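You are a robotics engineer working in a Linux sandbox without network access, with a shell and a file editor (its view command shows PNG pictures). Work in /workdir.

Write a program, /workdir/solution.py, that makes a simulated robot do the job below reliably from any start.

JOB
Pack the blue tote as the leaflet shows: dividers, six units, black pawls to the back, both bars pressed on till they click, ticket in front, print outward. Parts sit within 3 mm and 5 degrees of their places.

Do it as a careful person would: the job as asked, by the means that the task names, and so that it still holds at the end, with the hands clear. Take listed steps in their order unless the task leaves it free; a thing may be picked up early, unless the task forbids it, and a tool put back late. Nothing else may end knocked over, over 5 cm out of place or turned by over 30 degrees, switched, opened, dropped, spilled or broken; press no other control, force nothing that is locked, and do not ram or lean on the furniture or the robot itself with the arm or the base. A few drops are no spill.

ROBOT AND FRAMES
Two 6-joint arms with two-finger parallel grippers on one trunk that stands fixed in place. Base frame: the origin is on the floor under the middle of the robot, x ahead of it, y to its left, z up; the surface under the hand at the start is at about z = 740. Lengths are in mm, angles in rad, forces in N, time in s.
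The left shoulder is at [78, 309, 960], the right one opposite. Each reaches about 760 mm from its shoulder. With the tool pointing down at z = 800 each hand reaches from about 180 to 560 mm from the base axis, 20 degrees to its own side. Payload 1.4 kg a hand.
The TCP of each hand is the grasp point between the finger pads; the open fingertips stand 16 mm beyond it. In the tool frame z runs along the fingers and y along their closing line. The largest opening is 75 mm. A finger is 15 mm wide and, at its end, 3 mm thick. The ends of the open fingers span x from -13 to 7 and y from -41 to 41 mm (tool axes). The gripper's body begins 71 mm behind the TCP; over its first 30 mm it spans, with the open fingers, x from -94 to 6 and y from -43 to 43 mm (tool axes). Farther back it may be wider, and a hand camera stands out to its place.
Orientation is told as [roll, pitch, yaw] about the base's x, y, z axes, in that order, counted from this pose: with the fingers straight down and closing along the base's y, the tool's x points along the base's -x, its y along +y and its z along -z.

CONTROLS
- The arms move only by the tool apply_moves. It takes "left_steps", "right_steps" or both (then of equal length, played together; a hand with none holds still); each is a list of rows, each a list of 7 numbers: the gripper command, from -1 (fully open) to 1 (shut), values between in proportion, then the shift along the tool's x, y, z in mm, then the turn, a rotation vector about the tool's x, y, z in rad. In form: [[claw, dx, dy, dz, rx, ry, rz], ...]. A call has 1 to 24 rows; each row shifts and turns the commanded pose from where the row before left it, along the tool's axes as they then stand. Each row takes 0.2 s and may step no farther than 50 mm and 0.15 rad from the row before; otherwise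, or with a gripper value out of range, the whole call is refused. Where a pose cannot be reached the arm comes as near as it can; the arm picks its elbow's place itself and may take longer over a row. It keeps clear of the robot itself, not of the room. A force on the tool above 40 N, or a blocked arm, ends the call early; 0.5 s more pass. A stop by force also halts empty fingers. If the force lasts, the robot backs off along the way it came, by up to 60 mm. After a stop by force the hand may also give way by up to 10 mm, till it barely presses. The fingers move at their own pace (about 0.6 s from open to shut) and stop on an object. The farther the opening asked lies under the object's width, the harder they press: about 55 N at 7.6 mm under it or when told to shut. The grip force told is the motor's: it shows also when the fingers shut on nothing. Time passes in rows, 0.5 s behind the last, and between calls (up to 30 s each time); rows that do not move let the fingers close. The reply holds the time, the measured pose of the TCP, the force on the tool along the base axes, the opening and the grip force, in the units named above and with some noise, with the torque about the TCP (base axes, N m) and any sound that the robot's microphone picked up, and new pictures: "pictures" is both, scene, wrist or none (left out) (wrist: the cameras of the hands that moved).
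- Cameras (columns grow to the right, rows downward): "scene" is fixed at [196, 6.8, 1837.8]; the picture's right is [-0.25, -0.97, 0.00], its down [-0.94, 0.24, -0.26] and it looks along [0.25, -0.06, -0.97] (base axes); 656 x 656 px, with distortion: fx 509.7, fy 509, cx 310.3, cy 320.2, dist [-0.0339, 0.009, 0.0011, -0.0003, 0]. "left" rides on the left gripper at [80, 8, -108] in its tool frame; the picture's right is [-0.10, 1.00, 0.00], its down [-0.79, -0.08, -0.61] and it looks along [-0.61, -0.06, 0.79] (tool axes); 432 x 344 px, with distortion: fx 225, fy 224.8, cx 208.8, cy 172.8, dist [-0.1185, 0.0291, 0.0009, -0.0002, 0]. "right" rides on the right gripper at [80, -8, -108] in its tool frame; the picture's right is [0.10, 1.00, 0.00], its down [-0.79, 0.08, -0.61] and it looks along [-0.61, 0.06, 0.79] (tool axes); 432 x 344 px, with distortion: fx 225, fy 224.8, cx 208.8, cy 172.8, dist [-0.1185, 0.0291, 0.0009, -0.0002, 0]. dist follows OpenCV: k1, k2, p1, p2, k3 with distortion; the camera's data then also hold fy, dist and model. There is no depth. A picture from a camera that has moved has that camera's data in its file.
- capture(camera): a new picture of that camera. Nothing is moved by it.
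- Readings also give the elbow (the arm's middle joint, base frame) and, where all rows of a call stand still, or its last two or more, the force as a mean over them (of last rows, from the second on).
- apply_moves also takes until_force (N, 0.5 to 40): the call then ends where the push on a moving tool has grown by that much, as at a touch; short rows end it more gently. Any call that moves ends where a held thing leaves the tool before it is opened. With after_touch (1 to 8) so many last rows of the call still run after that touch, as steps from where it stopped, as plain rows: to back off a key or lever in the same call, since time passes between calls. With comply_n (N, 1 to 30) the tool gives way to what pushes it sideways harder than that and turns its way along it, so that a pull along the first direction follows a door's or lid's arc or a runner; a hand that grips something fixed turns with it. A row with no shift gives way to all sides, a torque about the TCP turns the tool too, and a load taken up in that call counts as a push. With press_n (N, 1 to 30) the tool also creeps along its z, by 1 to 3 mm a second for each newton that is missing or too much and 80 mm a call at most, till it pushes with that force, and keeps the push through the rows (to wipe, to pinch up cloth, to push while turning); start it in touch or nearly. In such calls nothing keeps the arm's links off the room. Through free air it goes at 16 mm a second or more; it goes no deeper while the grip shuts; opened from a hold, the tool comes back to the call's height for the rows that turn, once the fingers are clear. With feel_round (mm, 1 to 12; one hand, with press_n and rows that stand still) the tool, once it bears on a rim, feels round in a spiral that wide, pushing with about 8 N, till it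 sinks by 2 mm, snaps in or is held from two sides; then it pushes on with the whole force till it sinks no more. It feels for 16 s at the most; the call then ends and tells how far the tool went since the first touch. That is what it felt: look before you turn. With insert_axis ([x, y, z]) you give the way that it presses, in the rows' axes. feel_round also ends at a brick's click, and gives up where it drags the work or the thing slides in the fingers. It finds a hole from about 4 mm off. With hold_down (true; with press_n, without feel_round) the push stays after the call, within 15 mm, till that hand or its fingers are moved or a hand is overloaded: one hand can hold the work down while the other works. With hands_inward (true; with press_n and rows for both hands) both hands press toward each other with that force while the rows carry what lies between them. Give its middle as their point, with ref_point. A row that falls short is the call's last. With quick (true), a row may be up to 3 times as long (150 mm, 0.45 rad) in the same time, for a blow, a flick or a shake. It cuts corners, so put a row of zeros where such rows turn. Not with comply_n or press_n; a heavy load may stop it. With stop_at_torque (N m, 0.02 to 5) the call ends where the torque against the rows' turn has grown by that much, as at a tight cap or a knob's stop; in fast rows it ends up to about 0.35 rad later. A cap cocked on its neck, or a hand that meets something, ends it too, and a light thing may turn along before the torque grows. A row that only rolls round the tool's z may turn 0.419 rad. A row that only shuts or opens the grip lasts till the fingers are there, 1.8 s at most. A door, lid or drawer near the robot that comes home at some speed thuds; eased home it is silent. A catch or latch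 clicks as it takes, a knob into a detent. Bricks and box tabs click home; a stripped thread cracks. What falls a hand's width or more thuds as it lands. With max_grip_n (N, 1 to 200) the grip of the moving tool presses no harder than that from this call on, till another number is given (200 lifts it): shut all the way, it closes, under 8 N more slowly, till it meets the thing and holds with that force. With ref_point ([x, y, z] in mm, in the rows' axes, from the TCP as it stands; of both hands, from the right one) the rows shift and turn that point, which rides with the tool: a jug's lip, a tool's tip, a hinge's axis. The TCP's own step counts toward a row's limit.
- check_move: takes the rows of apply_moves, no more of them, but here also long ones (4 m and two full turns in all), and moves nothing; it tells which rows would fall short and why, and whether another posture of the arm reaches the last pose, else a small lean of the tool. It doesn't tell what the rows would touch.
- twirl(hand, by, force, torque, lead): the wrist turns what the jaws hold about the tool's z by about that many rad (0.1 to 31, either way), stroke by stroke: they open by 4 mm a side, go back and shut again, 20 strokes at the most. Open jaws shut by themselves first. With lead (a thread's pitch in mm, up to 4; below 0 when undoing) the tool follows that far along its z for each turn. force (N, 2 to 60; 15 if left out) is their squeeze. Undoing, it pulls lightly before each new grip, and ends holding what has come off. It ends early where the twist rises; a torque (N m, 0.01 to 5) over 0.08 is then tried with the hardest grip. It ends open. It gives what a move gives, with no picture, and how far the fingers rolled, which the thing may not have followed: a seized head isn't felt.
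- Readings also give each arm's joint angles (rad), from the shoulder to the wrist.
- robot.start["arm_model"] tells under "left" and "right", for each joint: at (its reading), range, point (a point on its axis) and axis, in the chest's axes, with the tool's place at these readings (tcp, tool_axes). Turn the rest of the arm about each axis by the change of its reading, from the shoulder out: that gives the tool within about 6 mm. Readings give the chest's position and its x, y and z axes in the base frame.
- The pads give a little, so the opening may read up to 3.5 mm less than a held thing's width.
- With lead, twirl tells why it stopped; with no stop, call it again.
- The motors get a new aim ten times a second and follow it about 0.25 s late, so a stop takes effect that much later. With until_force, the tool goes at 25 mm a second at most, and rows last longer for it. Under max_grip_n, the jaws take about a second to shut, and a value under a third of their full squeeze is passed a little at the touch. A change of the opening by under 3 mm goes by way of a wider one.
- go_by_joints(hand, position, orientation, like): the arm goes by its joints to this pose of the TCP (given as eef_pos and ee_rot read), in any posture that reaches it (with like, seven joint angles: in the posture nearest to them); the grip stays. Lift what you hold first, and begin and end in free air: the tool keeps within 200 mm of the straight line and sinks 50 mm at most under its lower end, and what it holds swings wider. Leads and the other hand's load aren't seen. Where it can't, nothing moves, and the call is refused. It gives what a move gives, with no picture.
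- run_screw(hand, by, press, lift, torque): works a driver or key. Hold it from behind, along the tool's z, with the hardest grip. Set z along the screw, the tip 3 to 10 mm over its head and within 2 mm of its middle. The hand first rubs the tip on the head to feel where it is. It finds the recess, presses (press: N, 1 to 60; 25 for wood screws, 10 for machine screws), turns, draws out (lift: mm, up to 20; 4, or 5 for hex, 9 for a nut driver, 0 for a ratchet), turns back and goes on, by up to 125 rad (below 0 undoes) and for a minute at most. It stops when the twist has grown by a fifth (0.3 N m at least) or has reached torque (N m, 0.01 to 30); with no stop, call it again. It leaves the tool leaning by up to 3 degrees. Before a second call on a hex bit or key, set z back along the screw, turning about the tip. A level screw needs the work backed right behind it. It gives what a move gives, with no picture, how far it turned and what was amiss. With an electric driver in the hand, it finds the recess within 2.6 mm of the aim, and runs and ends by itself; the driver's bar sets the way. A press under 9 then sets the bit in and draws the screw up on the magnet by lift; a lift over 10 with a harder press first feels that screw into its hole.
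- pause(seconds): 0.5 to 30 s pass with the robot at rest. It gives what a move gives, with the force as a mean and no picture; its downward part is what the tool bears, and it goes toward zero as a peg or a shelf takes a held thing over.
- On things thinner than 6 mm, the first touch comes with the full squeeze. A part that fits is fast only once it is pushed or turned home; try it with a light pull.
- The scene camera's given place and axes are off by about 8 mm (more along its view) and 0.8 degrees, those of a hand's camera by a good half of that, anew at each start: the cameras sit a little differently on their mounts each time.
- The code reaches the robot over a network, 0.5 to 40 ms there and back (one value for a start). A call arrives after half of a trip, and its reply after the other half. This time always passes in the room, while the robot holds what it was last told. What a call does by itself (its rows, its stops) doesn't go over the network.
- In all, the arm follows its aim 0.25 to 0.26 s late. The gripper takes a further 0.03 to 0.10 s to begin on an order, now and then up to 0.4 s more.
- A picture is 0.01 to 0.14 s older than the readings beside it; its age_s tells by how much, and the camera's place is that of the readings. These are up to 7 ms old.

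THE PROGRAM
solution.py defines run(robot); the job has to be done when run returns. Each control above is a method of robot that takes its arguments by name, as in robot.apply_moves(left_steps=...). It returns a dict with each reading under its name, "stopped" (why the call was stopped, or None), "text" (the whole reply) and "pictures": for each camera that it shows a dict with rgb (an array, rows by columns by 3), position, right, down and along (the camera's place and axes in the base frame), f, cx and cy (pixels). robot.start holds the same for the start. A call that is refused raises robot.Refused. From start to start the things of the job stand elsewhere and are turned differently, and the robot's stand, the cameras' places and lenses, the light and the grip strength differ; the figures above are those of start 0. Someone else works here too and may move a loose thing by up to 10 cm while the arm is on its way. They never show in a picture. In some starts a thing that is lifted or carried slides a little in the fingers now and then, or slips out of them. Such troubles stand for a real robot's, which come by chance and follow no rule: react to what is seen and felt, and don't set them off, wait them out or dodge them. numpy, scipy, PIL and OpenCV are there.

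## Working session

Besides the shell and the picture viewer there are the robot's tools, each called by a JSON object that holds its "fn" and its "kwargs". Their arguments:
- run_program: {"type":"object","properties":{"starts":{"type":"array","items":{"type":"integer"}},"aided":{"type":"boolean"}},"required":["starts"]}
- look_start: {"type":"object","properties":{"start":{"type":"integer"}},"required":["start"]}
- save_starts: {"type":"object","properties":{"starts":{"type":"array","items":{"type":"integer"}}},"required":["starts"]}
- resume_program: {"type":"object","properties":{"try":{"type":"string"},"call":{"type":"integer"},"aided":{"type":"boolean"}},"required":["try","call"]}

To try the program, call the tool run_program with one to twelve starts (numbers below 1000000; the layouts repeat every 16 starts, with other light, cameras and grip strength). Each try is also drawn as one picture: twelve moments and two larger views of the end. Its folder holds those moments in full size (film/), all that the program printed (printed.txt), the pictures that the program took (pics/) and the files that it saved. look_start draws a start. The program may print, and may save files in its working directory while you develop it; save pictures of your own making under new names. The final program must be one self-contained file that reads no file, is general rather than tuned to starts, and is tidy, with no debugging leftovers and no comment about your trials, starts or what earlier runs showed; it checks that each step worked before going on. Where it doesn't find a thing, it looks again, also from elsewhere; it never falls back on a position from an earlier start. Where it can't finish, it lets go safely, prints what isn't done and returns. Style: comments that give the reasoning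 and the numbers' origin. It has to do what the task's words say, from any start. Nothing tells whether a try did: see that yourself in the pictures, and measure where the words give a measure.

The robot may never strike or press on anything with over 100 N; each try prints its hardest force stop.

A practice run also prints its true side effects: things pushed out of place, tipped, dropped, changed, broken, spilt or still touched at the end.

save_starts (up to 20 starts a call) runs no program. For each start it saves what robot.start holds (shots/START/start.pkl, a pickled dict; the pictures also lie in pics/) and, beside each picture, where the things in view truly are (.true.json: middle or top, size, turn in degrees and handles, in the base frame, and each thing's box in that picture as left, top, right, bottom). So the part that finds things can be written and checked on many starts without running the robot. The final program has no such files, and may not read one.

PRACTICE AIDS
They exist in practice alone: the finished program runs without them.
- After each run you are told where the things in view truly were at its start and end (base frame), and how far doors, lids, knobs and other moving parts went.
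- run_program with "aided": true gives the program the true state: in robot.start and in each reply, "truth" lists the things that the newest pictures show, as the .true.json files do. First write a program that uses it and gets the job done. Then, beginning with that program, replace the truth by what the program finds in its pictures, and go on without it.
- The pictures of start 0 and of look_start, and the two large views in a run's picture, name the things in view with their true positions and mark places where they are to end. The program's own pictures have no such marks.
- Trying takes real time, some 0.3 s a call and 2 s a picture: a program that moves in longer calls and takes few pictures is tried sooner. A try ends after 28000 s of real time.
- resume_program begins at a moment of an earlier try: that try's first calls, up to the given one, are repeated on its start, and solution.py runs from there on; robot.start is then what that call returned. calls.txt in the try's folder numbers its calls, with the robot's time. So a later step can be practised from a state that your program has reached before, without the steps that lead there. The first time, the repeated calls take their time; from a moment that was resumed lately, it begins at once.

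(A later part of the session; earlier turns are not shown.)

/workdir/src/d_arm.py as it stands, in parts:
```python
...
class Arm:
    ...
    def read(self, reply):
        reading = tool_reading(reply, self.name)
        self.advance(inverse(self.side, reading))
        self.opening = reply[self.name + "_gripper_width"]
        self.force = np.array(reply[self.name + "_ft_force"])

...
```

{"fn": "run_program", "kwargs": {"starts": [16,17,18,19,21,22,23,24,26,29,30,31], "aided": true}}

```text
start 16: the program ran to its end; ended at 1143 s after 657 calls; force stops 0; side effects: none; picture: runs/017_start16/film.png
truly, at the start (base frame, mm): long divider middle [540.0, -353.0, 777.0], turned 0.0 degrees; short divider middle [575.0, -277.0, 777.0], turned 0.0 degrees; short divider middle [557.0, -307.0, 777.0], turned 0.0 degrees; finished ratchet unit middle [441.0, 126.0, 767.0], turned 11.0 degrees; finished ratchet unit middle [433.0, 239.0, 767.0], turned -7.0 degrees; finished ratchet unit middle [572.0, 143.0, 767.0], turned -178.0 degrees; finished ratchet unit middle [572.0, 259.0, 767.0], turned 0.0 degrees; finished ratchet unit middle [687.0, 137.0, 767.0], turned 0.0 degrees; finished ratchet unit middle [689.0, 244.0, 767.0], turned 180.0 degrees; lot ticket middle [428.0, -298.0, 789.0], turned -90.0 degrees; yellow stacking bar middle [540.0, -391.0, 753.0], turned -90.0 degrees; yellow stacking bar middle [540.0, -431.0, 753.0], turned -90.0 degrees; folded blue t-shirt middle [419.0, 503.0, 769.0], turned -89.0 degrees; folded blue t-shirt middle [426.0, 506.0, 749.0], turned -91.0 degrees; jack board middle [404.0, -817.0, 755.0], turned -90.0 degrees
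truly, at the end (base frame, mm): long divider middle [544.0, -88.0, 769.0], turned 89.0 degrees; short divider middle [543.0, -132.0, 769.0], turned -1.0 degrees; short divider middle [544.0, -43.0, 769.0], turned -1.0 degrees; finished ratchet unit middle [489.0, -176.0, 771.0], turned 178.0 degrees; finished ratchet unit middle [598.0, -1.0, 771.0], turned 178.0 degrees; finished ratchet unit middle [593.0, -177.0, 771.0], turned 178.0 degrees; finished ratchet unit middle [491.0, -88.0, 771.0], turned 178.0 degrees; finished ratchet unit middle [493.0, 2.0, 771.0], turned 179.0 degrees; finished ratchet unit middle [597.0, -89.0, 771.0], turned 179.0 degrees; lot ticket middle [435.0, -85.0, 791.0], turned -92.0 degrees; yellow stacking bar middle [546.0, 1.0, 805.0], turned -91.0 degrees; yellow stacking bar middle [542.0, -177.0, 805.0], turned -91.0 degrees; folded blue t-shirt middle [419.0, 503.0, 769.0], turned -89.0 degrees; folded blue t-shirt middle [426.0, 506.0, 749.0], turned -91.0 degrees; jack board middle [404.0, -817.0, 755.0], turned -90.0 degrees

start 17: the program ran to its end; ended at 825 s after 466 calls; force stops 0; side effects: none; picture: runs/017_start17/film.png
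truly, at the start (base frame, mm): long divider middle [440.0, -253.0, 777.0], turned 0.0 degrees; short divider middle [475.0, -177.0, 777.0], turned 0.0 degrees; short divider middle [457.0, -218.0, 777.0], turned -4.0 degrees; finished ratchet unit middle [338.0, 230.0, 767.0], turned -3.0 degrees; finished ratchet unit middle [352.0, 337.0, 767.0], turned -3.0 degrees; finished ratchet unit middle [450.0, 239.0, 767.0], turned -174.0 degrees; finished ratchet unit middle [467.0, 365.0, 767.0], turned 8.0 degrees; finished ratchet unit middle [603.0, 241.0, 767.0], turned 2.0 degrees; finished ratchet unit middle [661.0, 351.0, 767.0], turned 163.0 degrees; lot ticket middle [328.0, -198.0, 789.0], turned -90.0 degrees; yellow stacking bar middle [440.0, -291.0, 753.0], turned -90.0 degrees; yellow stacking bar middle [440.0, -331.0, 753.0], turned -90.0 degrees; folded blue t-shirt middle [319.0, 603.0, 769.0], turned -89.0 degrees; blue tote middle [452.0, 15.0, 772.0], turned -90.0 degrees; folded blue t-shirt middle [326.0, 606.0, 749.0], turned -91.0 degrees; leaflet middle [695.0, -30.0, 873.0], turned -91.0 degrees
truly, at the end (base frame, mm): long divider middle [452.0, 15.0, 769.0], turned 90.0 degrees; short divider middle [452.0, -29.0, 769.0], turned 0.0 degrees; short divider middle [451.0, 60.0, 769.0], turned 0.0 degrees; finished ratchet unit middle [504.0, 103.0, 771.0], turned -179.0 degrees; finished ratchet unit middle [400.0, -74.0, 771.0], turned -179.0 degrees; finished ratchet unit middle [504.0, -74.0, 771.0], turned -180.0 degrees; finished ratchet unit middle [506.0, 14.0, 771.0], turned -179.0 degrees; finished ratchet unit middle [399.0, 15.0, 771.0], turned 180.0 degrees; finished ratchet unit middle [399.0, 105.0, 771.0], turned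 179.0 degrees; lot ticket middle [344.0, 15.0, 791.0], turned -90.0 degrees; yellow stacking bar middle [452.0, -74.0, 805.0], turned -90.0 degrees; yellow stacking bar middle [452.0, 104.0, 805.0], turned -90.0 degrees; jack board middle [304.0, -717.0, 755.0], turned -90.0 degrees; jack board middle [370.0, -717.0, 755.0], turned -90.0 degrees; blue tote middle [452.0, 15.0, 772.0], turned -90.0 degrees; jack board middle [304.0, -777.0, 755.0], turned -90.0 degrees

start 18: the program ran to its end; ended at 896 s after 513 calls; force stops 0; side effects: none; picture: runs/017_start18/film.png
truly, at the start (base frame, mm): long divider middle [440.0, -303.0, 777.0], turned 0.0 degrees; short divider middle [475.0, -227.0, 777.0], turned 0.0 degrees; short divider middle [475.0, -250.0, 777.0], turned -1.0 degrees; finished ratchet unit middle [341.0, 177.0, 767.0], turned -12.0 degrees; finished ratchet unit middle [354.0, 287.0, 767.0], turned -1.0 degrees; finished ratchet unit middle [470.0, 197.0, 767.0], turned -179.0 degrees; finished ratchet unit middle [472.0, 302.0, 767.0], turned -4.0 degrees; finished ratchet unit middle [604.0, 193.0, 767.0], turned -3.0 degrees; finished ratchet unit middle [605.0, 304.0, 767.0], turned 168.0 degrees; lot ticket middle [328.0, -248.0, 789.0], turned -90.0 degrees; yellow stacking bar middle [440.0, -341.0, 753.0], turned -90.0 degrees; yellow stacking bar middle [440.0, -381.0, 753.0], turned -90.0 degrees; blue tote middle [452.0, -35.0, 772.0], turned -90.0 degrees; jack board middle [304.0, -767.0, 755.0], turned -90.0 degrees; jack board middle [370.0, -767.0, 755.0], turned -90.0 degrees; jack board middle [436.0, -767.0, 755.0], turned -90.0 degrees
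truly, at the end (base frame, mm): long divider middle [452.0, -35.0, 769.0], turned 90.0 degrees; short divider middle [453.0, -79.0, 769.0], turned 0.0 degrees; short divider middle [452.0, 10.0, 769.0], turned 0.0 degrees; finished ratchet unit middle [399.0, -36.0, 771.0], turned -180.0 degrees; finished ratchet unit middle [504.0, 55.0, 771.0], turned 180.0 degrees; finished ratchet unit middle [502.0, -123.0, 771.0], turned -179.0 degrees; finished ratchet unit middle [399.0, -123.0, 771.0], turned 180.0 degrees; finished ratchet unit middle [400.0, 53.0, 771.0], turned 179.0 degrees; finished ratchet unit middle [504.0, -35.0, 771.0], turned -179.0 degrees; lot ticket middle [345.0, -34.0, 791.0], turned -90.0 degrees; yellow stacking bar middle [452.0, -124.0, 805.0], turned -90.0 degrees; yellow stacking bar middle [452.0, 54.0, 805.0], turned -90.0 degrees; blue tote middle [452.0, -35.0, 772.0], turned -90.0 degrees; jack board middle [304.0, -767.0, 755.0], turned -90.0 degrees; jack board middle [370.0, -767.0, 755.0], turned -90.0 degrees; jack board middle [304.0, -827.0, 755.0], turned -90.0 degrees

start 19: the program ran to its end; ended at 1083 s after 624 calls; force stops 0; side effects: finished unit4 is still touched; picture: runs/017_start19/film.png
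truly, at the start (base frame, mm): long divider middle [540.0, -303.0, 777.0], turned 0.0 degrees; short divider middle [574.0, -240.0, 777.0], turned 2.0 degrees; short divider middle [575.0, -265.0, 777.0], turned 0.0 degrees; finished ratchet unit middle [431.0, 193.0, 767.0], turned -1.0 degrees; finished ratchet unit middle [440.0, 297.0, 767.0], turned -12.0 degrees; finished ratchet unit middle [553.0, 181.0, 767.0], turned 179.0 degrees; finished ratchet unit middle [563.0, 292.0, 767.0], turned 6.0 degrees; finished ratchet unit middle [748.0, 194.0, 767.0], turned 5.0 degrees; finished ratchet unit middle [712.0, 303.0, 767.0], turned -175.0 degrees; lot ticket middle [428.0, -248.0, 789.0], turned -90.0 degrees; yellow stacking bar middle [540.0, -341.0, 753.0], turned -90.0 degrees; yellow stacking bar middle [540.0, -381.0, 753.0], turned -90.0 degrees; folded blue t-shirt middle [419.0, 553.0, 769.0], turned -89.0 degrees; folded blue t-shirt middle [426.0, 556.0, 749.0], turned -91.0 degrees; jack board middle [404.0, -767.0, 755.0], turned -90.0 degrees; jack board middle [470.0, -767.0, 755.0], turned -90.0 degrees
truly, at the end (base frame, mm): long divider middle [550.0, -36.0, 769.0], turned 90.0 degrees; short divider middle [550.0, -81.0, 769.0], turned 0.0 degrees; short divider middle [550.0, 8.0, 769.0], turned 0.0 degrees; finished ratchet unit middle [601.0, -36.0, 771.0], turned -180.0 degrees; finished ratchet unit middle [602.0, 54.0, 771.0], turned -179.0 degrees; finished ratchet unit middle [499.0, -126.0, 771.0], turned -179.0 degrees; finished ratchet unit middle [497.0, -38.0, 771.0], turned -180.0 degrees; finished ratchet unit middle [448.0, 301.0, 845.0], turned -42.0 degrees; finished ratchet unit middle [602.0, -124.0, 771.0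], turned -178.0 degrees; lot ticket middle [428.0, -248.0, 789.0], turned -90.0 degrees; yellow stacking bar middle [540.0, -341.0, 753.0], turned -90.0 degrees; yellow stacking bar middle [540.0, -381.0, 753.0], turned -90.0 degrees; folded blue t-shirt middle [421.0, 557.0, 769.0], turned -88.0 degrees; folded blue t-shirt middle [426.0, 557.0, 749.0], turned -91.0 degrees; blue tote middle [550.0, -36.0, 772.0], turned -90.0 degrees; green cloth tray middle [745.0, 555.0, 755.0], turned -90.0 degrees
<run_path>.Trouble: the unit does not go in

start 21: the program ran to its end; ended at 932 s after 541 calls; force stops 0; side effects: none; picture: runs/017_start21/film.png
truly, at the start (base frame, mm): long divider middle [440.0, -203.0, 777.0], turned 0.0 degrees; short divider middle [475.0, -127.0, 777.0], turned 0.0 degrees; short divider middle [475.0, -165.0, 777.0], turned 0.0 degrees; finished ratchet unit middle [338.0, 292.0, 767.0], turned 2.0 degrees; finished ratchet unit middle [342.0, 397.0, 767.0], turned -7.0 degrees; finished ratchet unit middle [461.0, 279.0, 767.0], turned -160.0 degrees; finished ratchet unit middle [459.0, 390.0, 767.0], turned 1.0 degrees; finished ratchet unit middle [587.0, 287.0, 767.0], turned 0.0 degrees; finished ratchet unit middle [686.0, 387.0, 767.0], turned 171.0 degrees; lot ticket middle [328.0, -148.0, 789.0], turned -90.0 degrees; yellow stacking bar middle [440.0, -241.0, 753.0], turned -90.0 degrees; yellow stacking bar middle [440.0, -281.0, 753.0], turned -90.0 degrees; blue tote middle [452.0, 65.0, 772.0], turned -90.0 degrees; leaflet middle [692.0, 25.0, 873.0], turned -90.0 degrees
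truly, at the end (base frame, mm): long divider middle [452.0, 66.0, 769.0], turned 90.0 degrees; short divider middle [452.0, 110.0, 769.0], turned 0.0 degrees; short divider middle [453.0, 22.0, 769.0], turned 0.0 degrees; finished ratchet unit middle [503.0, 156.0, 771.0], turned -180.0 degrees; finished ratchet unit middle [398.0, -22.0, 771.0], turned 180.0 degrees; finished ratchet unit middle [504.0, -22.0, 771.0], turned 180.0 degrees; finished ratchet unit middle [503.0, 66.0, 771.0], turned -180.0 degrees; finished ratchet unit middle [398.0, 67.0, 771.0], turned 180.0 degrees; finished ratchet unit middle [400.0, 155.0, 771.0], turned 179.0 degrees; lot ticket middle [344.0, 67.0, 791.0], turned -90.0 degrees; yellow stacking bar middle [452.0, 155.0, 805.0], turned -90.0 degrees; yellow stacking bar middle [452.0, -23.0, 805.0], turned -90.0 degrees; jack board middle [304.0, -667.0, 755.0], turned -90.0 degrees; jack board middle [370.0, -667.0, 755.0], turned -90.0 degrees; jack board middle [304.0, -727.0, 755.0], turned -90.0 degrees; blue tote middle [452.0, 66.0, 772.0], turned -90.0 degrees

start 22: the program ran to its end; ended at 992 s after 565 calls; force stops 0; side effects: none; picture: runs/017_start22/film.png
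truly, at the start (base frame, mm): long divider middle [490.0, -303.0, 777.0], turned 0.0 degrees; short divider middle [525.0, -227.0, 777.0], turned 0.0 degrees; short divider middle [506.0, -253.0, 777.0], turned -1.0 degrees; finished ratchet unit middle [402.0, 175.0, 767.0], turned -1.0 degrees; finished ratchet unit middle [382.0, 287.0, 767.0], turned 12.0 degrees; finished ratchet unit middle [516.0, 180.0, 767.0], turned -178.0 degrees; finished ratchet unit middle [518.0, 298.0, 767.0], turned 5.0 degrees; finished ratchet unit middle [650.0, 194.0, 767.0], turned 5.0 degrees; finished ratchet unit middle [676.0, 306.0, 767.0], turned 165.0 degrees; lot ticket middle [378.0, -248.0, 789.0], turned -90.0 degrees; yellow stacking bar middle [490.0, -341.0, 753.0], turned -90.0 degrees; yellow stacking bar middle [490.0, -381.0, 753.0], turned -90.0 degrees; folded blue t-shirt middle [369.0, 553.0, 769.0], turned -89.0 degrees; blue tote middle [502.0, -35.0, 772.0], turned -90.0 degrees; folded blue t-shirt middle [376.0, 556.0, 749.0], turned -91.0 degrees
truly, at the end (base frame, mm): long divider middle [503.0, -35.0, 769.0], turned 90.0 degrees; short divider middle [503.0, -79.0, 769.0], turned 0.0 degrees; short divider middle [503.0, 10.0, 769.0], turned 0.0 degrees; finished ratchet unit middle [556.0, -37.0, 771.0], turned -179.0 degrees; finished ratchet unit middle [555.0, 54.0, 771.0], turned 180.0 degrees; finished ratchet unit middle [451.0, -125.0, 771.0], turned 180.0 degrees; finished ratchet unit middle [449.0, -35.0, 771.0], turned -180.0 degrees; finished ratchet unit middle [451.0, 54.0, 771.0], turned 180.0 degrees; finished ratchet unit middle [556.0, -124.0, 771.0], turned -179.0 degrees; lot ticket middle [395.0, -34.0, 791.0],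 turned -90.0 degrees; yellow stacking bar middle [502.0, -124.0, 805.0], turned -90.0 degrees; yellow stacking bar middle [503.0, 54.0, 805.0], turned -90.0 degrees; folded blue t-shirt middle [369.0, 553.0, 769.0], turned -89.0 degrees; folded blue t-shirt middle [376.0, 556.0, 749.0], turned -91.0 degrees; jack board middle [354.0, -767.0, 755.0], turned -90.0 degrees; jack board middle [420.0, -767.0, 755.0], turned -90.0 degrees

start 23: the program ran to its end; ended at 1159 s after 680 calls; force stops 0; side effects: none; picture: runs/017_start23/film.png
truly, at the start (base frame, mm): long divider middle [540.0, -253.0, 777.0], turned 0.0 degrees; short divider middle [555.0, -186.0, 777.0], turned 1.0 degrees; short divider middle [569.0, -228.0, 777.0], turned 2.0 degrees; finished ratchet unit middle [447.0, 226.0, 767.0], turned 6.0 degrees; finished ratchet unit middle [442.0, 342.0, 767.0], turned -7.0 degrees; finished ratchet unit middle [568.0, 230.0, 767.0], turned -178.0 degrees; finished ratchet unit middle [575.0, 363.0, 767.0], turned 0.0 degrees; finished ratchet unit middle [714.0, 241.0, 767.0], turned 1.0 degrees; finished ratchet unit middle [710.0, 358.0, 767.0], turned 169.0 degrees; lot ticket middle [428.0, -198.0, 789.0], turned -90.0 degrees; yellow stacking bar middle [540.0, -291.0, 753.0], turned -90.0 degrees; yellow stacking bar middle [540.0, -331.0, 753.0], turned -90.0 degrees; blue tote middle [552.0, 15.0, 772.0], turned -90.0 degrees; jack board middle [404.0, -717.0, 755.0], turned -90.0 degrees; jack board middle [470.0, -717.0, 755.0], turned -90.0 degrees; jack board middle [404.0, -777.0, 755.0], turned -90.0 degrees
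truly, at the end (base frame, mm): long divider middle [548.0, 12.0, 769.0], turned 90.0 degrees; short divider middle [548.0, -32.0, 769.0], turned 0.0 degrees; short divider middle [548.0, 57.0, 769.0], turned 0.0 degrees; finished ratchet unit middle [600.0, 101.0, 771.0], turned -179.0 degrees; finished ratchet unit middle [497.0, -77.0, 771.0], turned -179.0 degrees; finished ratchet unit middle [599.0, -77.0, 771.0], turned -180.0 degrees; finished ratchet unit middle [495.0, 12.0, 771.0], turned -180.0 degrees; finished ratchet unit middle [496.0, 100.0, 771.0], turned -179.0 degrees; finished ratchet unit middle [597.0, 13.0, 771.0], turned 180.0 degrees; lot ticket middle [440.0, 13.0, 791.0], turned -90.0 degrees; yellow stacking bar middle [548.0, -77.0, 805.0], turned -90.0 degrees; yellow stacking bar middle [547.0, 101.0, 805.0], turned -90.0 degrees; folded blue t-shirt middle [418.0, 603.0, 769.0], turned -89.0 degrees; folded blue t-shirt middle [425.0, 606.0, 749.0], turned -91.0 degrees; jack board middle [404.0, -717.0, 755.0], turned -90.0 degrees; jack board middle [470.0, -717.0, 755.0], turned -90.0 degrees

start 24: the program ran to its end; ended at 947 s after 550 calls; force stops 0; side effects: none; picture: runs/017_start24/film.png
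truly, at the start (base frame, mm): long divider middle [490.0, -203.0, 777.0], turned 0.0 degrees; short divider middle [526.0, -140.0, 777.0], turned 3.0 degrees; short divider middle [525.0, -165.0, 777.0], turned 0.0 degrees; finished ratchet unit middle [400.0, 284.0, 767.0], turned 4.0 degrees; finished ratchet unit middle [390.0, 389.0, 767.0], turned -6.0 degrees; finished ratchet unit middle [509.0, 288.0, 767.0], turned -180.0 degrees; finished ratchet unit middle [505.0, 406.0, 767.0], turned 9.0 degrees; finished ratchet unit middle [692.0, 293.0, 767.0], turned 4.0 degrees; finished ratchet unit middle [653.0, 395.0, 767.0], turned 174.0 degrees; lot ticket middle [378.0, -148.0, 789.0], turned -90.0 degrees; yellow stacking bar middle [490.0, -241.0, 753.0], turned -90.0 degrees; yellow stacking bar middle [490.0, -281.0, 753.0], turned -90.0 degrees; blue tote middle [502.0, 65.0, 772.0], turned -90.0 degrees; jack board middle [354.0, -667.0, 755.0], turned -90.0 degrees; jack board middle [420.0, -667.0, 755.0], turned -90.0 degrees; jack board middle [354.0, -727.0, 755.0], turned -90.0 degrees
truly, at the end (base frame, mm): long divider middle [502.0, 65.0, 769.0], turned 90.0 degrees; short divider middle [502.0, 21.0, 769.0], turned 0.0 degrees; short divider middle [502.0, 110.0, 769.0], turned 0.0 degrees; finished ratchet unit middle [556.0, 66.0, 771.0], turned 180.0 degrees; finished ratchet unit middle [449.0, -24.0, 771.0], turned -180.0 degrees; finished ratchet unit middle [553.0, -23.0, 771.0], turned -180.0 degrees; finished ratchet unit middle [555.0, 154.0, 771.0], turned -180.0 degrees; finished ratchet unit middle [449.0, 154.0, 771.0], turned -180.0 degrees; finished ratchet unit middle [451.0, 66.0, 771.0], turned 179.0 degrees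; lot ticket middle [394.0, 66.0, 791.0], turned -90.0 degrees; yellow stacking bar middle [502.0, 154.0, 805.0], turned -90.0 degrees; yellow stacking bar middle [502.0, -24.0, 805.0], turned -90.0 degrees; folded blue t-shirt middle [368.0, 653.0, 769.0], turned -89.0 degrees; folded blue t-shirt middle [375.0, 656.0, 749.0], turned -91.0 degrees; jack board middle [354.0, -667.0, 755.0], turned -90.0 degrees; jack board middle [420.0, -667.0, 755.0], turned -90.0 degrees

start 26: the program ran to its end; ended at 975 s after 550 calls; force stops 0; side effects: none; picture: runs/017_start26/film.png
truly, at the start (base frame, mm): long divider middle [540.0, -203.0, 777.0], turned 0.0 degrees; short divider middle [575.0, -127.0, 777.0], turned 0.0 degrees; short divider middle [566.0, -181.0, 777.0], turned -1.0 degrees; finished ratchet unit middle [444.0, 271.0, 767.0], turned 3.0 degrees; finished ratchet unit middle [434.0, 374.0, 767.0], turned -7.0 degrees; finished ratchet unit middle [570.0, 276.0, 767.0], turned -177.0 degrees; finished ratchet unit middle [545.0, 407.0, 767.0], turned -1.0 degrees; finished ratchet unit middle [687.0, 287.0, 767.0], turned 0.0 degrees; finished ratchet unit middle [715.0, 391.0, 767.0], turned 171.0 degrees; lot ticket middle [428.0, -148.0, 789.0], turned -90.0 degrees; yellow stacking bar middle [540.0, -241.0, 753.0], turned -90.0 degrees; yellow stacking bar middle [540.0, -281.0, 753.0], turned -90.0 degrees; blue tote middle [552.0, 65.0, 772.0], turned -90.0 degrees; jack board middle [404.0, -667.0, 755.0], turned -90.0 degrees; jack board middle [470.0, -667.0, 755.0], turned -90.0 degrees; jack board middle [404.0, -727.0, 755.0], turned -90.0 degrees
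truly, at the end (base frame, mm): long divider middle [551.0, 65.0, 769.0], turned 90.0 degrees; short divider middle [552.0, 110.0, 769.0], turned 0.0 degrees; short divider middle [552.0, 21.0, 769.0], turned 0.0 degrees; finished ratchet unit middle [605.0, 63.0, 771.0], turned -180.0 degrees; finished ratchet unit middle [500.0, -24.0, 771.0], turned 180.0 degrees; finished ratchet unit middle [604.0, -24.0, 771.0], turned -180.0 degrees; finished ratchet unit middle [606.0, 154.0, 771.0], turned 179.0 degrees; finished ratchet unit middle [501.0, 153.0, 771.0], turned 180.0 degrees; finished ratchet unit middle [498.0, 65.0, 771.0], turned -180.0 degrees; lot ticket middle [445.0, 66.0, 791.0], turned -90.0 degrees; yellow stacking bar middle [552.0, 154.0, 805.0], turned -90.0 degrees; yellow stacking bar middle [552.0, -24.0, 805.0], turned -90.0 degrees; folded blue t-shirt middle [419.0, 653.0, 769.0], turned -89.0 degrees; folded blue t-shirt middle [426.0, 656.0, 749.0], turned -91.0 degrees; jack board middle [404.0, -667.0, 755.0], turned -90.0 degrees; jack board middle [404.0, -727.0, 755.0], turned -90.0 degrees

start 29: the program ran to its end; ended at 900 s after 490 calls; force stops 0; side effects: none; picture: runs/017_start29/film.png
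truly, at the start (base frame, mm): long divider middle [390.0, -153.0, 777.0], turned 0.0 degrees; short divider middle [425.0, -77.0, 777.0], turned 0.0 degrees; short divider middle [411.0, -123.0, 777.0], turned 1.0 degrees; finished ratchet unit middle [306.0, 329.0, 767.0], turned 0.0 degrees; finished ratchet unit middle [283.0, 432.0, 767.0], turned -17.0 degrees; finished ratchet unit middle [427.0, 333.0, 767.0], turned 175.0 degrees; finished ratchet unit middle [415.0, 446.0, 767.0], turned 18.0 degrees; finished ratchet unit middle [548.0, 343.0, 767.0], turned 6.0 degrees; finished ratchet unit middle [550.0, 449.0, 767.0], turned 166.0 degrees; lot ticket middle [278.0, -98.0, 789.0], turned -90.0 degrees; yellow stacking bar middle [390.0, -191.0, 753.0], turned -90.0 degrees; yellow stacking bar middle [390.0, -231.0, 753.0], turned -90.0 degrees; blue tote middle [402.0, 115.0, 772.0], turned -90.0 degrees; leaflet middle [642.0, 75.0, 873.0], turned -90.0 degrees
truly, at the end (base frame, mm): long divider middle [403.0, 116.0, 769.0], turned 90.0 degrees; short divider middle [403.0, 161.0, 769.0], turned 0.0 degrees; short divider middle [403.0, 72.0, 769.0], turned 0.0 degrees; finished ratchet unit middle [457.0, 116.0, 771.0], turned 180.0 degrees; finished ratchet unit middle [351.0, 28.0, 771.0], turned -180.0 degrees; finished ratchet unit middle [454.0, 27.0, 771.0], turned -180.0 degrees; finished ratchet unit middle [457.0, 205.0, 771.0], turned -180.0 degrees; finished ratchet unit middle [350.0, 116.0, 771.0], turned 180.0 degrees; finished ratchet unit middle [351.0, 204.0, 771.0], turned 180.0 degrees; lot ticket middle [296.0, 116.0, 791.0], turned -90.0 degrees; yellow stacking bar middle [404.0, 205.0, 805.0], turned -90.0 degrees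; yellow stacking bar middle [403.0, 27.0, 805.0], turned -90.0 degrees; jack board middle [254.0, -617.0, 755.0], turned -90.0 degrees; jack board middle [320.0, -617.0, 755.0], turned -90.0 degrees; jack board middle [254.0, -677.0, 755.0], turned -90.0 degrees; jack board middle [320.0, -677.0, 755.0], turned -90.0 degrees

start 30: the program ran to its end; ended at 1444 s after 836 calls; force stops 0; side effects: lot ticket is still touched; picture: runs/017_start30/film.png
truly, at the start (base frame, mm): long divider middle [540.0, -353.0, 777.0], turned 0.0 degrees; short divider middle [564.0, -289.0, 777.0], turned -2.0 degrees; short divider middle [575.0, -315.0, 777.0], turned 0.0 degrees; finished ratchet unit middle [435.0, 132.0, 767.0], turned 13.0 degrees; finished ratchet unit middle [429.0, 247.0, 767.0], turned -20.0 degrees; finished ratchet unit middle [565.0, 135.0, 767.0], turned 167.0 degrees; finished ratchet unit middle [560.0, 257.0, 767.0], turned 5.0 degrees; finished ratchet unit middle [704.0, 145.0, 767.0], turned 4.0 degrees; finished ratchet unit middle [725.0, 254.0, 767.0], turned -170.0 degrees; lot ticket middle [428.0, -298.0, 789.0], turned -90.0 degrees; yellow stacking bar middle [540.0, -391.0, 753.0], turned -90.0 degrees; yellow stacking bar middle [540.0, -431.0, 753.0], turned -90.0 degrees; folded blue t-shirt middle [419.0, 503.0, 769.0], turned -89.0 degrees; folded blue t-shirt middle [426.0, 506.0, 749.0], turned -91.0 degrees; blue tote middle [552.0, -85.0, 772.0], turned -90.0 degrees
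truly, at the end (base frame, mm): long divider middle [552.0, -85.0, 769.0], turned 90.0 degrees; short divider middle [552.0, -40.0, 769.0], turned 0.0 degrees; short divider middle [552.0, -129.0, 769.0], turned 0.0 degrees; finished ratchet unit middle [604.0, -84.0, 771.0], turned 179.0 degrees; finished ratchet unit middle [605.0, 5.0, 771.0], turned 179.0 degrees; finished ratchet unit middle [604.0, -175.0, 771.0], turned -179.0 degrees; finished ratchet unit middle [499.0, -85.0, 771.0], turned 179.0 degrees; finished ratchet unit middle [500.0, 5.0, 771.0], turned 179.0 degrees; finished ratchet unit middle [500.0, -173.0, 771.0], turned 180.0 degrees; lot ticket middle [445.0, -87.0, 864.0], turned -90.0 degrees; yellow stacking bar middle [552.0, 4.0, 805.0], turned -90.0 degrees; yellow stacking bar middle [551.0, -174.0, 805.0], turned -90.0 degrees; blue tote middle [552.0, -85.0, 772.0], turned -90.0 degrees; leaflet middle [792.0, -125.0, 873.0], turned -90.0 degrees
<run_path>.Trouble: the ticket does not go in

start 31: the program ran to its end; ended at 990 s after 591 calls; force stops 0; side effects: none; picture: runs/017_start31/film.png
truly, at the start (base frame, mm): long divider middle [490.0, -203.0, 777.0], turned 0.0 degrees; short divider middle [521.0, -136.0, 777.0], turned 0.0 degrees; short divider middle [526.0, -180.0, 777.0], turned 1.0 degrees; finished ratchet unit middle [378.0, 283.0, 767.0], turned -2.0 degrees; finished ratchet unit middle [384.0, 397.0, 767.0], turned 10.0 degrees; finished ratchet unit middle [502.0, 286.0, 767.0], turned -161.0 degrees; finished ratchet unit middle [506.0, 403.0, 767.0], turned -1.0 degrees; finished ratchet unit middle [621.0, 292.0, 767.0], turned 1.0 degrees; finished ratchet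 unit middle [629.0, 398.0, 767.0], turned -177.0 degrees; lot ticket middle [378.0, -148.0, 789.0], turned -90.0 degrees; yellow stacking bar middle [490.0, -241.0, 753.0], turned -90.0 degrees; yellow stacking bar middle [490.0, -281.0, 753.0], turned -90.0 degrees; folded blue t-shirt middle [369.0, 653.0, 769.0], turned -89.0 degrees; folded blue t-shirt middle [376.0, 656.0, 749.0], turned -91.0 degrees; jack board middle [354.0, -667.0, 755.0], turned -90.0 degrees; jack board middle [420.0, -667.0, 755.0], turned -90.0 degrees
truly, at the end (base frame, mm): long divider middle [501.0, 65.0, 769.0], turned 90.0 degrees; short divider middle [501.0, 110.0, 769.0], turned 0.0 degrees; short divider middle [501.0, 21.0, 769.0], turned 0.0 degrees; finished ratchet unit middle [555.0, 154.0, 771.0], turned -180.0 degrees; finished ratchet unit middle [448.0, -23.0, 771.0], turned -180.0 degrees; finished ratchet unit middle [553.0, -24.0, 771.0], turned 180.0 degrees; finished ratchet unit middle [448.0, 65.0, 771.0], turned 180.0 degrees; finished ratchet unit middle [449.0, 155.0, 771.0], turned -180.0 degrees; finished ratchet unit middle [552.0, 65.0, 771.0], turned -180.0 degrees; lot ticket middle [392.0, 66.0, 791.0], turned -90.0 degrees; yellow stacking bar middle [501.0, 154.0, 805.0], turned -90.0 degrees; yellow stacking bar middle [501.0, -24.0, 805.0], turned -90.0 degrees; folded blue t-shirt middle [369.0, 653.0, 769.0], turned -89.0 degrees; folded blue t-shirt middle [376.0, 656.0, 749.0], turned -91.0 degrees; jack board middle [354.0, -667.0, 755.0], turned -90.0 degrees; jack board middle [420.0, -667.0, 755.0], turned -90.0 degrees
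```

```bash
cd /workdir; for d in runs/017_start*; do echo "== $d"; grep -E "TROUBLE|SEARCH|SITS False|INSERTED False|robot: [^h]" $d/log.txt | sed 's/TROUBLE the //; s/ [0-9]*s\]/]/' | cut -c1-70 | paste -sd' ' | cut -c1-900; done
```

```text
== runs/017_start16
[112] short divider does not go in [308] SITS False [-166.4  121.7   -4.7] r[ 0.  -0.  46.8] [371] SITS False [-8.5 89.6 -0. ] r[  -0.    -0.  -179.5] [399] SITS False [-1.4  1.7  0. ] r[-0.  -0.   0.2] [465] SITS False [-63.3 124.6  -3.9] r[ 0.2  0.1 91.7] [601] ticket is not seen in the hand [621] ticket does not go in
== runs/017_start17

== runs/017_start18
[209] SITS False [ 1.3 -2.8  0.1] r[0.  0.  0.2] [297] SITS False [ 1.4 -1.5  0.1] r[ 0.  0. -0.]
== runs/017_start19
[62] long divider does not go in [124] short divider does not go in [144] short divider does not go in [295] SITS False [-177.2  230.    -4.8] r[-0.2 -0.3 45. ] [328] SITS False [-1.7  1.4 -0.1] r[-0.  -0.   0.3] [420] SITS False [-60.9 334.8  -4.6] r[-0.1  0.1 89.9] [480] unit does not go in [502] unit does not go in [521] unit does not go in [538] unit does not go in [558] unit does not go in [580] unit does not go in [602] unit does not go in [624] unit does not go in
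== runs/017_start21
[63] long divider does not go in [361]   robot: right hand out of reach, approached as far as the arm c [361] right arm did not get there: None [378] bar does not go in [484] ticket does not go in [508] ticket does not go in
== runs/017_start22
[234] SITS False [-160.6  212.1   -4.3] r[ -0.  -0. -45.] [287] SITS False [-177.4  234.8   -4.1] r[-0.  -0.1 90.2] [345] SITS False [ 1.8 -1.2  0. ] r[0.  0.  0.3] [400] SITS False [-67.9 234.8  -4.7] r[ -0.2   0.1 136.3]
== runs/017_start23
[117] short divider does not go in [141] short divider does not go in [159] short divider does not go in [218] short divider does not go in [278] SEARCH unit [606.8 -72.  744.2] r[0.1 0.1 0.4] [289] SITS False [ 1.2 -2.1  1.4] r[-0.8 -0.6  0.9] [400] SITS False [-159.2  124.8   -3.8] r[  0.1   0.  -45. ] [486] SITS False [-57.8 241.1  -3.3] r[  0.2  -0.  134.9] [544]   robot: right hand out of reach, approached as far as the arm c [544] right arm did not get there: None
== runs/017_start24
[272] unit does not go in [346] SITS False [-65.2 233.5  -4.5] r[ -0.1  -0.1 134.4] [497] ticket does not go in [518] ticket does not go in
== runs/017_start26
[103] short divider does not go in [116] short divider does not go in [262] SITS False [-166.8  206.    -4.3] r[  0.   -0.1 -44.6] [386] SITS False [-66.1 220.5  -4.7] r[ -0.2   0.  133.9]
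== runs/017_start29
[67] long divider does not go in [85] long divider does not go in
== runs/017_start30
[65] long divider does not go in [79] long divider does not go in [148] short divider does not go in [283] SITS False [ 1.2 -2.2  0.2] r[-0.   0.   0.6] [313] unit is not where it was [313] SEARCH unit [430.8 120.3 740. ] r[  -0.    -0.  -166.9] [348] SEARCH unit [430.5 120.3 740. ] r[ 0.  0. 45.] [356] SITS False [-174.2  216.3   -5. ] r[-0.  -0.3 44.9] [388] unit is not where it was [388] SEARCH unit [425.9 237.2 740. ] r[  0.    0.  159.2] [436] unit is not where it was [436] SEARCH unit [556.5 244.8 740. ] r[  -0.    -0.  -177.3] [476] SEARCH unit [429.7 119.6 740.6] r[ 0.1 -0.1 45.1] [483] SITS False [-73.  216.9  -3.3] r[ 0.  -0.1 45.1] [544] SEARCH unit [425.6 237.1 740. ] r[  0.   0. 135.] [554] SITS False [-78.3 243.2  -4.2] r[  0.2   0.2 135.8] [588] SEARCH unit [499.5  -6.9 743.9] r[-0.1 -0.1 -0.4] [713] ticket does not go in [731] ticket does not go in [749] ticket does not g
== runs/017_start31
[63] long divider does not go in [125] short divider does not go in [357] SITS False [-70.7 243.8  -4.3] r[  0.2   0.3 135.9] [415]   robot: right hand out of reach, approached as far as the arm c [415] right arm did not get there: None [534] ticket does not go in [557] ticket does not go in
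```

```bash
cd /workdir; grep -n "PICK" runs/017_start19/log.txt | tail -3; awk '/PICK/{b=""} {b=b"\n"$0} END{print b}' runs/017_start19/log.txt | head -42 | cut -c1-170
```

```text
428:[388 685s] PICK left unit [562.7 290.7] -175 tip [-0.3 -0.1 34.7] lean 15
456:[420 739s] PICK left unit [440.6 297.7] 90 tip [ 1.4 -1.2 35.7] lean 25
484:[451 797s] PICK left unit [749.1 192.3] -176 tip [-5.7  1.  38.6] lean 60

[451 797s] PICK left unit [749.1 192.3] -176 tip [-5.7  1.  38.6] lean 60
[454 805s] see#183 True unit:0.74 doubt 5.6 [-1.6 -3.  -0. ] r[-0.   0.   0.8]
[456 808s]   move left by [ -0.3  -3.1 -42.7] err [ 0.8 -0.5  0.9] r[-0.1 -0.1 -0.2] F [-3.2 -0.4 -0.1] 
[457 808s] see#184 True unit:0.58 doubt 1.7 [-0.3  2.4 -0.4] r[ 0.   0.1 -0.1]
[458 811s]   move left by [ -0.3   2.9 -30.2] err [-0.8 -1.2  1.1] r[ 0.1  0.4 -0. ] F [ 0.4 -0.6 -0.3] 
[458 811s]   aim True in 0: 1.1 -> [ 1.1  1.1 -0.  -0.1 -0.3  0. ]
[459 812s]   land 0 err [-0.3 -1.3  2.1] F [-1.7 -0.2  0.1] 
[461 816s]   move left by [ 0.  0. 78.] err [ -2.5   0.2 -11. ] r[ 0.3  1.4 -0.1] F [-0.6  0.3 -0.3] 
[461 816s]   width 24.3
[463 822s] see#185 True tote:0.72 doubt 0.9 [ 0.   0.1 -0.1] r[ 0.  0. -0.]
[463 822s] see#186 True unit:0.61 doubt 8.0 [ 1.1 -1.9  0.9] r[-0.9 -0.3  0.2]
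[463 822s]   load True [-109.   334.3   87.3] r[ -0.2   0.6 135.1] inhand [-1.9 -0.2  1.4  0.  -0.9 -0.3]
[464 824s]   move left by [-0.4  1.2  0.1] err [-3.1 -0.6 -1.4] r[0.  0.6 0.1] F [-2.2 -1.1 -0.7] 
[465 826s]   move left by [  3.1   0.6 -20.1] err [-2.9 -1.2 -5.7] r[-0.3  1.  -0.1] F [-0.8 -0.4 -2. ] 
[466 828s]   move left by [ 2.9  1.2 -0. ] err [-0.7 -0.1 -4. ] r[-0.3  0.6 -0.1] F [ 1.4  0.3 -1.2] 
[467 830s]   move left by [  0.7   0.1 -20. ] err [-4.6 -0.5 -6. ] r[-0.1  1.3  0.2] F [-0.6 -1.1 -0.8] 
[468 832s]   move left by [ 4.6  0.5 -0.1] err [-3.1 -0.5 -4.8] r[-0.3  1.1 -0. ] F [ 0.3  0.6 -2.4] 
[469 833s]   move left by [ 3.1  0.5 -4.4] err [-5.  -1.2 -5.3] r[-0.3  1.3 -0. ] F [-1.  -0.2 -0.9] 
[469 833s]   lowered True 20 [-6.1 -1.4 14.9 -6.1 -1.4 14.9 -6.1 -1.4 14. ] F [-1.  -0.2 -0.9]
[470 835s]   move left by [  7.1   1.9 -10. ] err [-3.2  0.3  6.2] r[-0.6  2.3  1.4] F [-3.1 -2.  11.3] 
[471 835s] see#187 True tote:1.00 doubt 0.9 [-0.   0.   0.2] r[ 0.1 -0.1 -0. ]
[471 835s] see#188 True unit:0.91 doubt 2.6 [ 0.4 -0.3  0.1] r[ 0.  -0.2 -0.1]
[471 835s]   load True [-111.   336.8   10.9] r[  1.8   1.1 136.1] inhand [-2.2 -0.1  1.8  0.  -1.  -0.1]
[478 845s]   aim False in 7: 8.0 -> [ 7.8  2.  -0.2  6.9  1.8 -0.1  7.6  1.2  0.3  0.3 -2.2 -0.8]
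[479 847s]   land 3.5 err [-1.5  0.4  9.1 -0.4  0.8  8.5 -1.2  1.6  7.5] F [-4.  -2.5 14.1] 
[480 851s]   move left by [ 0.   0.  70.5] err [1.1 0.  2.7] r[ 0.3 -0.5 -0.1] F [-0.1  0.3  1.3] 
[480 851s] TROUBLE the unit does not go in
[482 852s] see#189 True tote:0.83 doubt 0.8 [-0. -0. -0.] r[-0.1  0.1 -0. ]
[482 852s] see#190 False unit:0.59 doubt 7.8 [ 0.  0. -0.] r[-0.  0.  0.]
[482 852s] see#191 False unit:0.59 doubt 23.3 [ 0.  0. -0.] r[-0.  0.  0.]
[482 852s]   load False [-108.3  334.3   85. ] r[ -0.5  -0.7 133.8] inhand [-2.2 -0.1  1.8  0.  -1.  -0.1]
[486 862s] see#192 False  doubt 0.0 [ 0.  0. -0.] r[ 0. -0. -0.]
[486 862s] see#193 True tote:0.94 doubt 0.6 [ 0. -0. -0.] r[-0.   0.1 -0. ]
[486 862s] see#194 False unit:0.48 doubt 3.1 [ 0.  0. -0.] r[ 0. -0. -0.]
[486 862s] see#195 False unit:0.57 doubt 7.8 [0. 0. 0.] r[0. 0. 0.]
[486 862s] see#196 False unit:0.51 doubt 8.6 [ 0.  0. -0.] r[ 0. -0. -0.]
[486 862s] see#197 False unit:0.57 doubt 23.3 [0. 0. 0.] r[0. 0. 0.]
[486 862s]   load False [-107.5  334.7   85.3] r[ -0.8  -1.  133.9] inhand [-2.2 -0.1  1.8  0.  -1.  -0.1]
[487 866s]   move left by [-1.2  1.4  0. ] err [1.  1.4 1.8] r[ 0.6 -0.7 -0.1] F [-0.7 -0.2  0.4] 
[488 868s]   move left by [ -1.   -1.4 -20. ] err [-0.2 -0.5 -4.3] r[-0.3  0.1 -0. ] F [-0.4 -0.2 -1.6] 
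[489 870s]   move left by [  0.2   0.5 -20. ] err [-1.3  0.4 -6.4] r[ 0.3  0.2 -0.1] F [ 0.1  0.3 -2.2] 
```

```bash
cd /workdir; for s in 16 19 21 23 24 26 29 30 31; do python - $s <<'E'
import sys,re
L=open(f'/workdir/runs/017_start{sys.argv[1]}/log.txt').read().split('\n')
for i,l in enumerate(L):
    if 'does not go in' in l and 'TROUBLE' in l and 'unit' not in l:
        lo=[x for x in L[i-12:i] if 'lowered' in x]; ld=[x for x in L[i-4:i] if ' load ' in x]
        print(sys.argv[1],l.split(']')[0][1:].split()[0],l.split('the ')[1][:6],lo[-1].split('lowered')[1] if lo else '', ld[-1].split('load')[1].split('inhand')[0] if ld else '')
E
done
```

```text
16 112 short   False 30.0 [ 2.   1.2 36.7  2.   1.2 35.3] F [0.1 1.4 0.9]  True [ 3.2 45.3 40.5] r[ 0.3 -0.7 -0.1] 
16 621 ticket  False 31.0 [-0.4 -0.9 41.9 -0.5 -0.9 42. ] F [-1.1 -0.3  3.6]  True [-108.     0.3   55.7] r[ 0.1 -0.4 90.1] 
19 62 long d  False 30.0 [ 5.1  1.9 59.   5.1  1.9 56.8] F [-2.  -0.3 -0.8]  True [ 5.9  0.9 63.3] r[-0.5 -1.5 89.9] 
19 124 short   False 30.0 [ 1.3  0.8 37.2  1.3  0.9 35.9] F [4.9 3.7 3.9]  True [ 3.2 45.6 41.5] r[ 0.2 -0.7 -0.1] 
19 144 short   False 30.0 [-1.4 -0.8 39.1 -1.4 -0.8 39.6] F [-2.3 -1.9 -0.8]  True [-0.5 44.8 44.5] r[-0.1 -0.1 -0. ] 
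21 63 long d  False 30.0 [ 0.1  0.4 45.8  0.2  0.4 45.8] F [2.8 1.7 1.1]  True [-0.7 -0.3 50.1] r[-0.1  0.  90. ] 
21 378 bar do  False -5 [ 1.4  3.1 10.9  1.4  2.8  8.8] F [-0.3  0.9  2.3]  True [ 1.9 92.1 74.1] r[ 1.  -0.4 -0. ] 
21 484 ticket  False 31.0 [-1.5 -2.  40.9 -1.5 -2.  41.2] F [0.4 0.9 4.1]  True [-108.9   -3.    55.2] r[-0.2  0.3 90. ] 
21 508 ticket  False 31.0 [-0.4  0.2 41.1 -0.3  0.2 41.2] F [0.8 0.7 3. ]  True [-107.8   -0.8   55.8] r[-0.3  0.2 90. ] 
23 117 short   False 30.0 [ 1.2  1.4 38.7  1.2  1.4 37.6] F [0.8 1.3 1.7]  True [ 3.5 45.4 42.2] r[ 0.2 -0.7 -0.2] 
23 141 short   False -5 [0.8 0.3 3.4 0.8 0.4 2.6] F [2.4 2.4 3.2]  True [ 1.8 44.1  7. ] r[-0.1 -1.1  0. ] 
23 159 short   False 30.0 [ 0.9  1.3 44.   0.9  1.2 42.5] F [-0.5 -0.9  0.1]  True [ 3.4 45.2 47.6] r[ 0.3 -0.4 -0.1] 
23 218 short   True -5 [1.1 0.2 1.7 1.1 0.1 0.3] F [-3.2 -2.2  1.8]  True [  1.5 -44.4   7.1] r[ 0.2 -1.1  0. ] 
24 497 ticket  False 31.0 [ 1.2  0.6 43.9  0.9  0.6 43.4] F [2.4 2.5 1.5]  True [-107.     0.4   58.8] r[ 0.1 -0.4 89.8] 
24 518 ticket  False 31.0 [ 3.   2.1 49.1  3.   2.1 48.7] F [3.  4.  4.9]  True [-104.8    2.1   63.6] r[-0.2 -1.2 90.1] 
26 103 short   False 30.0 [-0.3  0.  54.7 -0.3 -0.  54.5] F [3.4 4.1 0.4]  True [-1.6 44.4 59.6] r[ 0.2 -0.1 -0.1] 
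26 116 short   False 30.0 [ 2.   1.8 60.3  2.   1.6 58.2] F [ 2.6  2.5 -0.1]  True [ 1.9 46.4 63.6] r[ 0.7  0.  -0.1] 
29 67 long d  False 30.0 [-0.2  0.2 41.6  0.   0.2 41. ] F [-1.5 -1.3 -0.4]  True [ 0.7  1.  46. ] r[ 0.1 -0.3 90. ] 
29 85 long d  False 30.0 [ 0.6  2.1 54.1  0.9  2.1 51.7] F [-3.  -2.3 -1.5]  True [ 1.6  2.9 57.1] r[-0.2 -0.3 90.1] 
30 65 long d  False 30.0 [ 0.7  0.3 53.3  1.   0.3 53.2] F [0.  0.4 0.2]  True [-0.3 -0.4 57.1] r[-0.1  0.1 89.9] 
30 79 long d  False 30.0 [ 2.4  0.  57.9  2.2  0.  57.8] F [ 1.1  1.1 -0.3]  True [ 1.   0.1 62.1] r[-0.2 -0.3 89.9] 
30 148 short   False 30.0 [ 1.3  1.  38.9  1.3  0.6 37.5] F [1.3 0.6 0.8]  True [ 3.3 45.1 43.4] r[ 0.2 -0.6 -0.1] 
30 713 ticket  False 31.0 [ 1.3  0.1 40.8  1.2  0.1 40.6] F [0.8 0.1 3.7]  True [-106.6    1.    54.8] r[ 0.1 -0.6 90. ] 
30 731 ticket  False 31.0 [ 0.2  0.2 39.7  0.2  0.2 39.6] F [2.6 1.5 6. ]  True [-108.3    0.8   54.3] r[-0.1 -0.3 90. ] 
30 749 ticket  False 31.0 [ 0.3 -0.3 39.7  0.1 -0.3 39.7] F [1.3 1.  6.2]  True [-107.9    1.5   53.9] r[-0.  -0.  89.9] 
30 765 ticket  False 31.0 [ 0.7 -0.5 39.3  0.5 -0.5 39.6] F [0.5 1.1 4.1]  True [-107.6   -1.7   53.6] r[-0.5  0.2 90. ] 
30 783 ticket  False 31.0 [ 2.3  1.7 40.7  2.2  1.7 40.1] F [-3.7 -2.   1.1]  True [-107.     2.3   54.4] r[ 0.  -1.  89.8] 
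30 801 ticket  False 31.0 [ 0.4  0.6 39.5  0.3  0.6 39.5] F [1.2 1.5 5.7]  True [-106.4    0.6   54. ] r[ 0.1 -0.1 89.9] 
30 819 ticket  False 31.0 [ 0.7  0.1 38.6  0.6  0.1 38.7] F [1.9 1.4 6.8]  True [-107.5   -0.2   52.7] r[-0.5  0.4 89.9] 
30 836 ticket  False 31.0 [-0.   0.1 38.3 -0.   0.1 38.3] F [-2.2 -0.3  4.5]  True [-108.2    0.4   52. ] r[-0.2  0.2 89.9] 
31 63 long d  False 30.0 [ 1.   0.6 42.6  0.8  0.6 41.8] F [2.1 1.1 0.9]  True [ 0.7 -0.1 45.5] r[-0.3 -0.1 89.9] 
31 125 short   False 30.0 [ 2.5  0.4 36.4  2.5  0.9 34. ] F [0.5 1.4 0.9]  True [ 3.4 45.5 41.5] r[ 0.2 -1.2 -0.3] 
31 534 ticket  False 31.0 [ 0.7  0.4 41.5  0.7  0.4 41.1] F [0.6 0.7 1. ]  True [-106.5    1.2   55.8] r[-0.2 -0.6 90.1] 
31 557 ticket  False 31.0 [ 1.5  2.  54.   1.5  2.  53.2] F [2.1 1.9 0.5]  True [-105.     2.7   68.1] r[-0.2 -0.7 90. ] 
```

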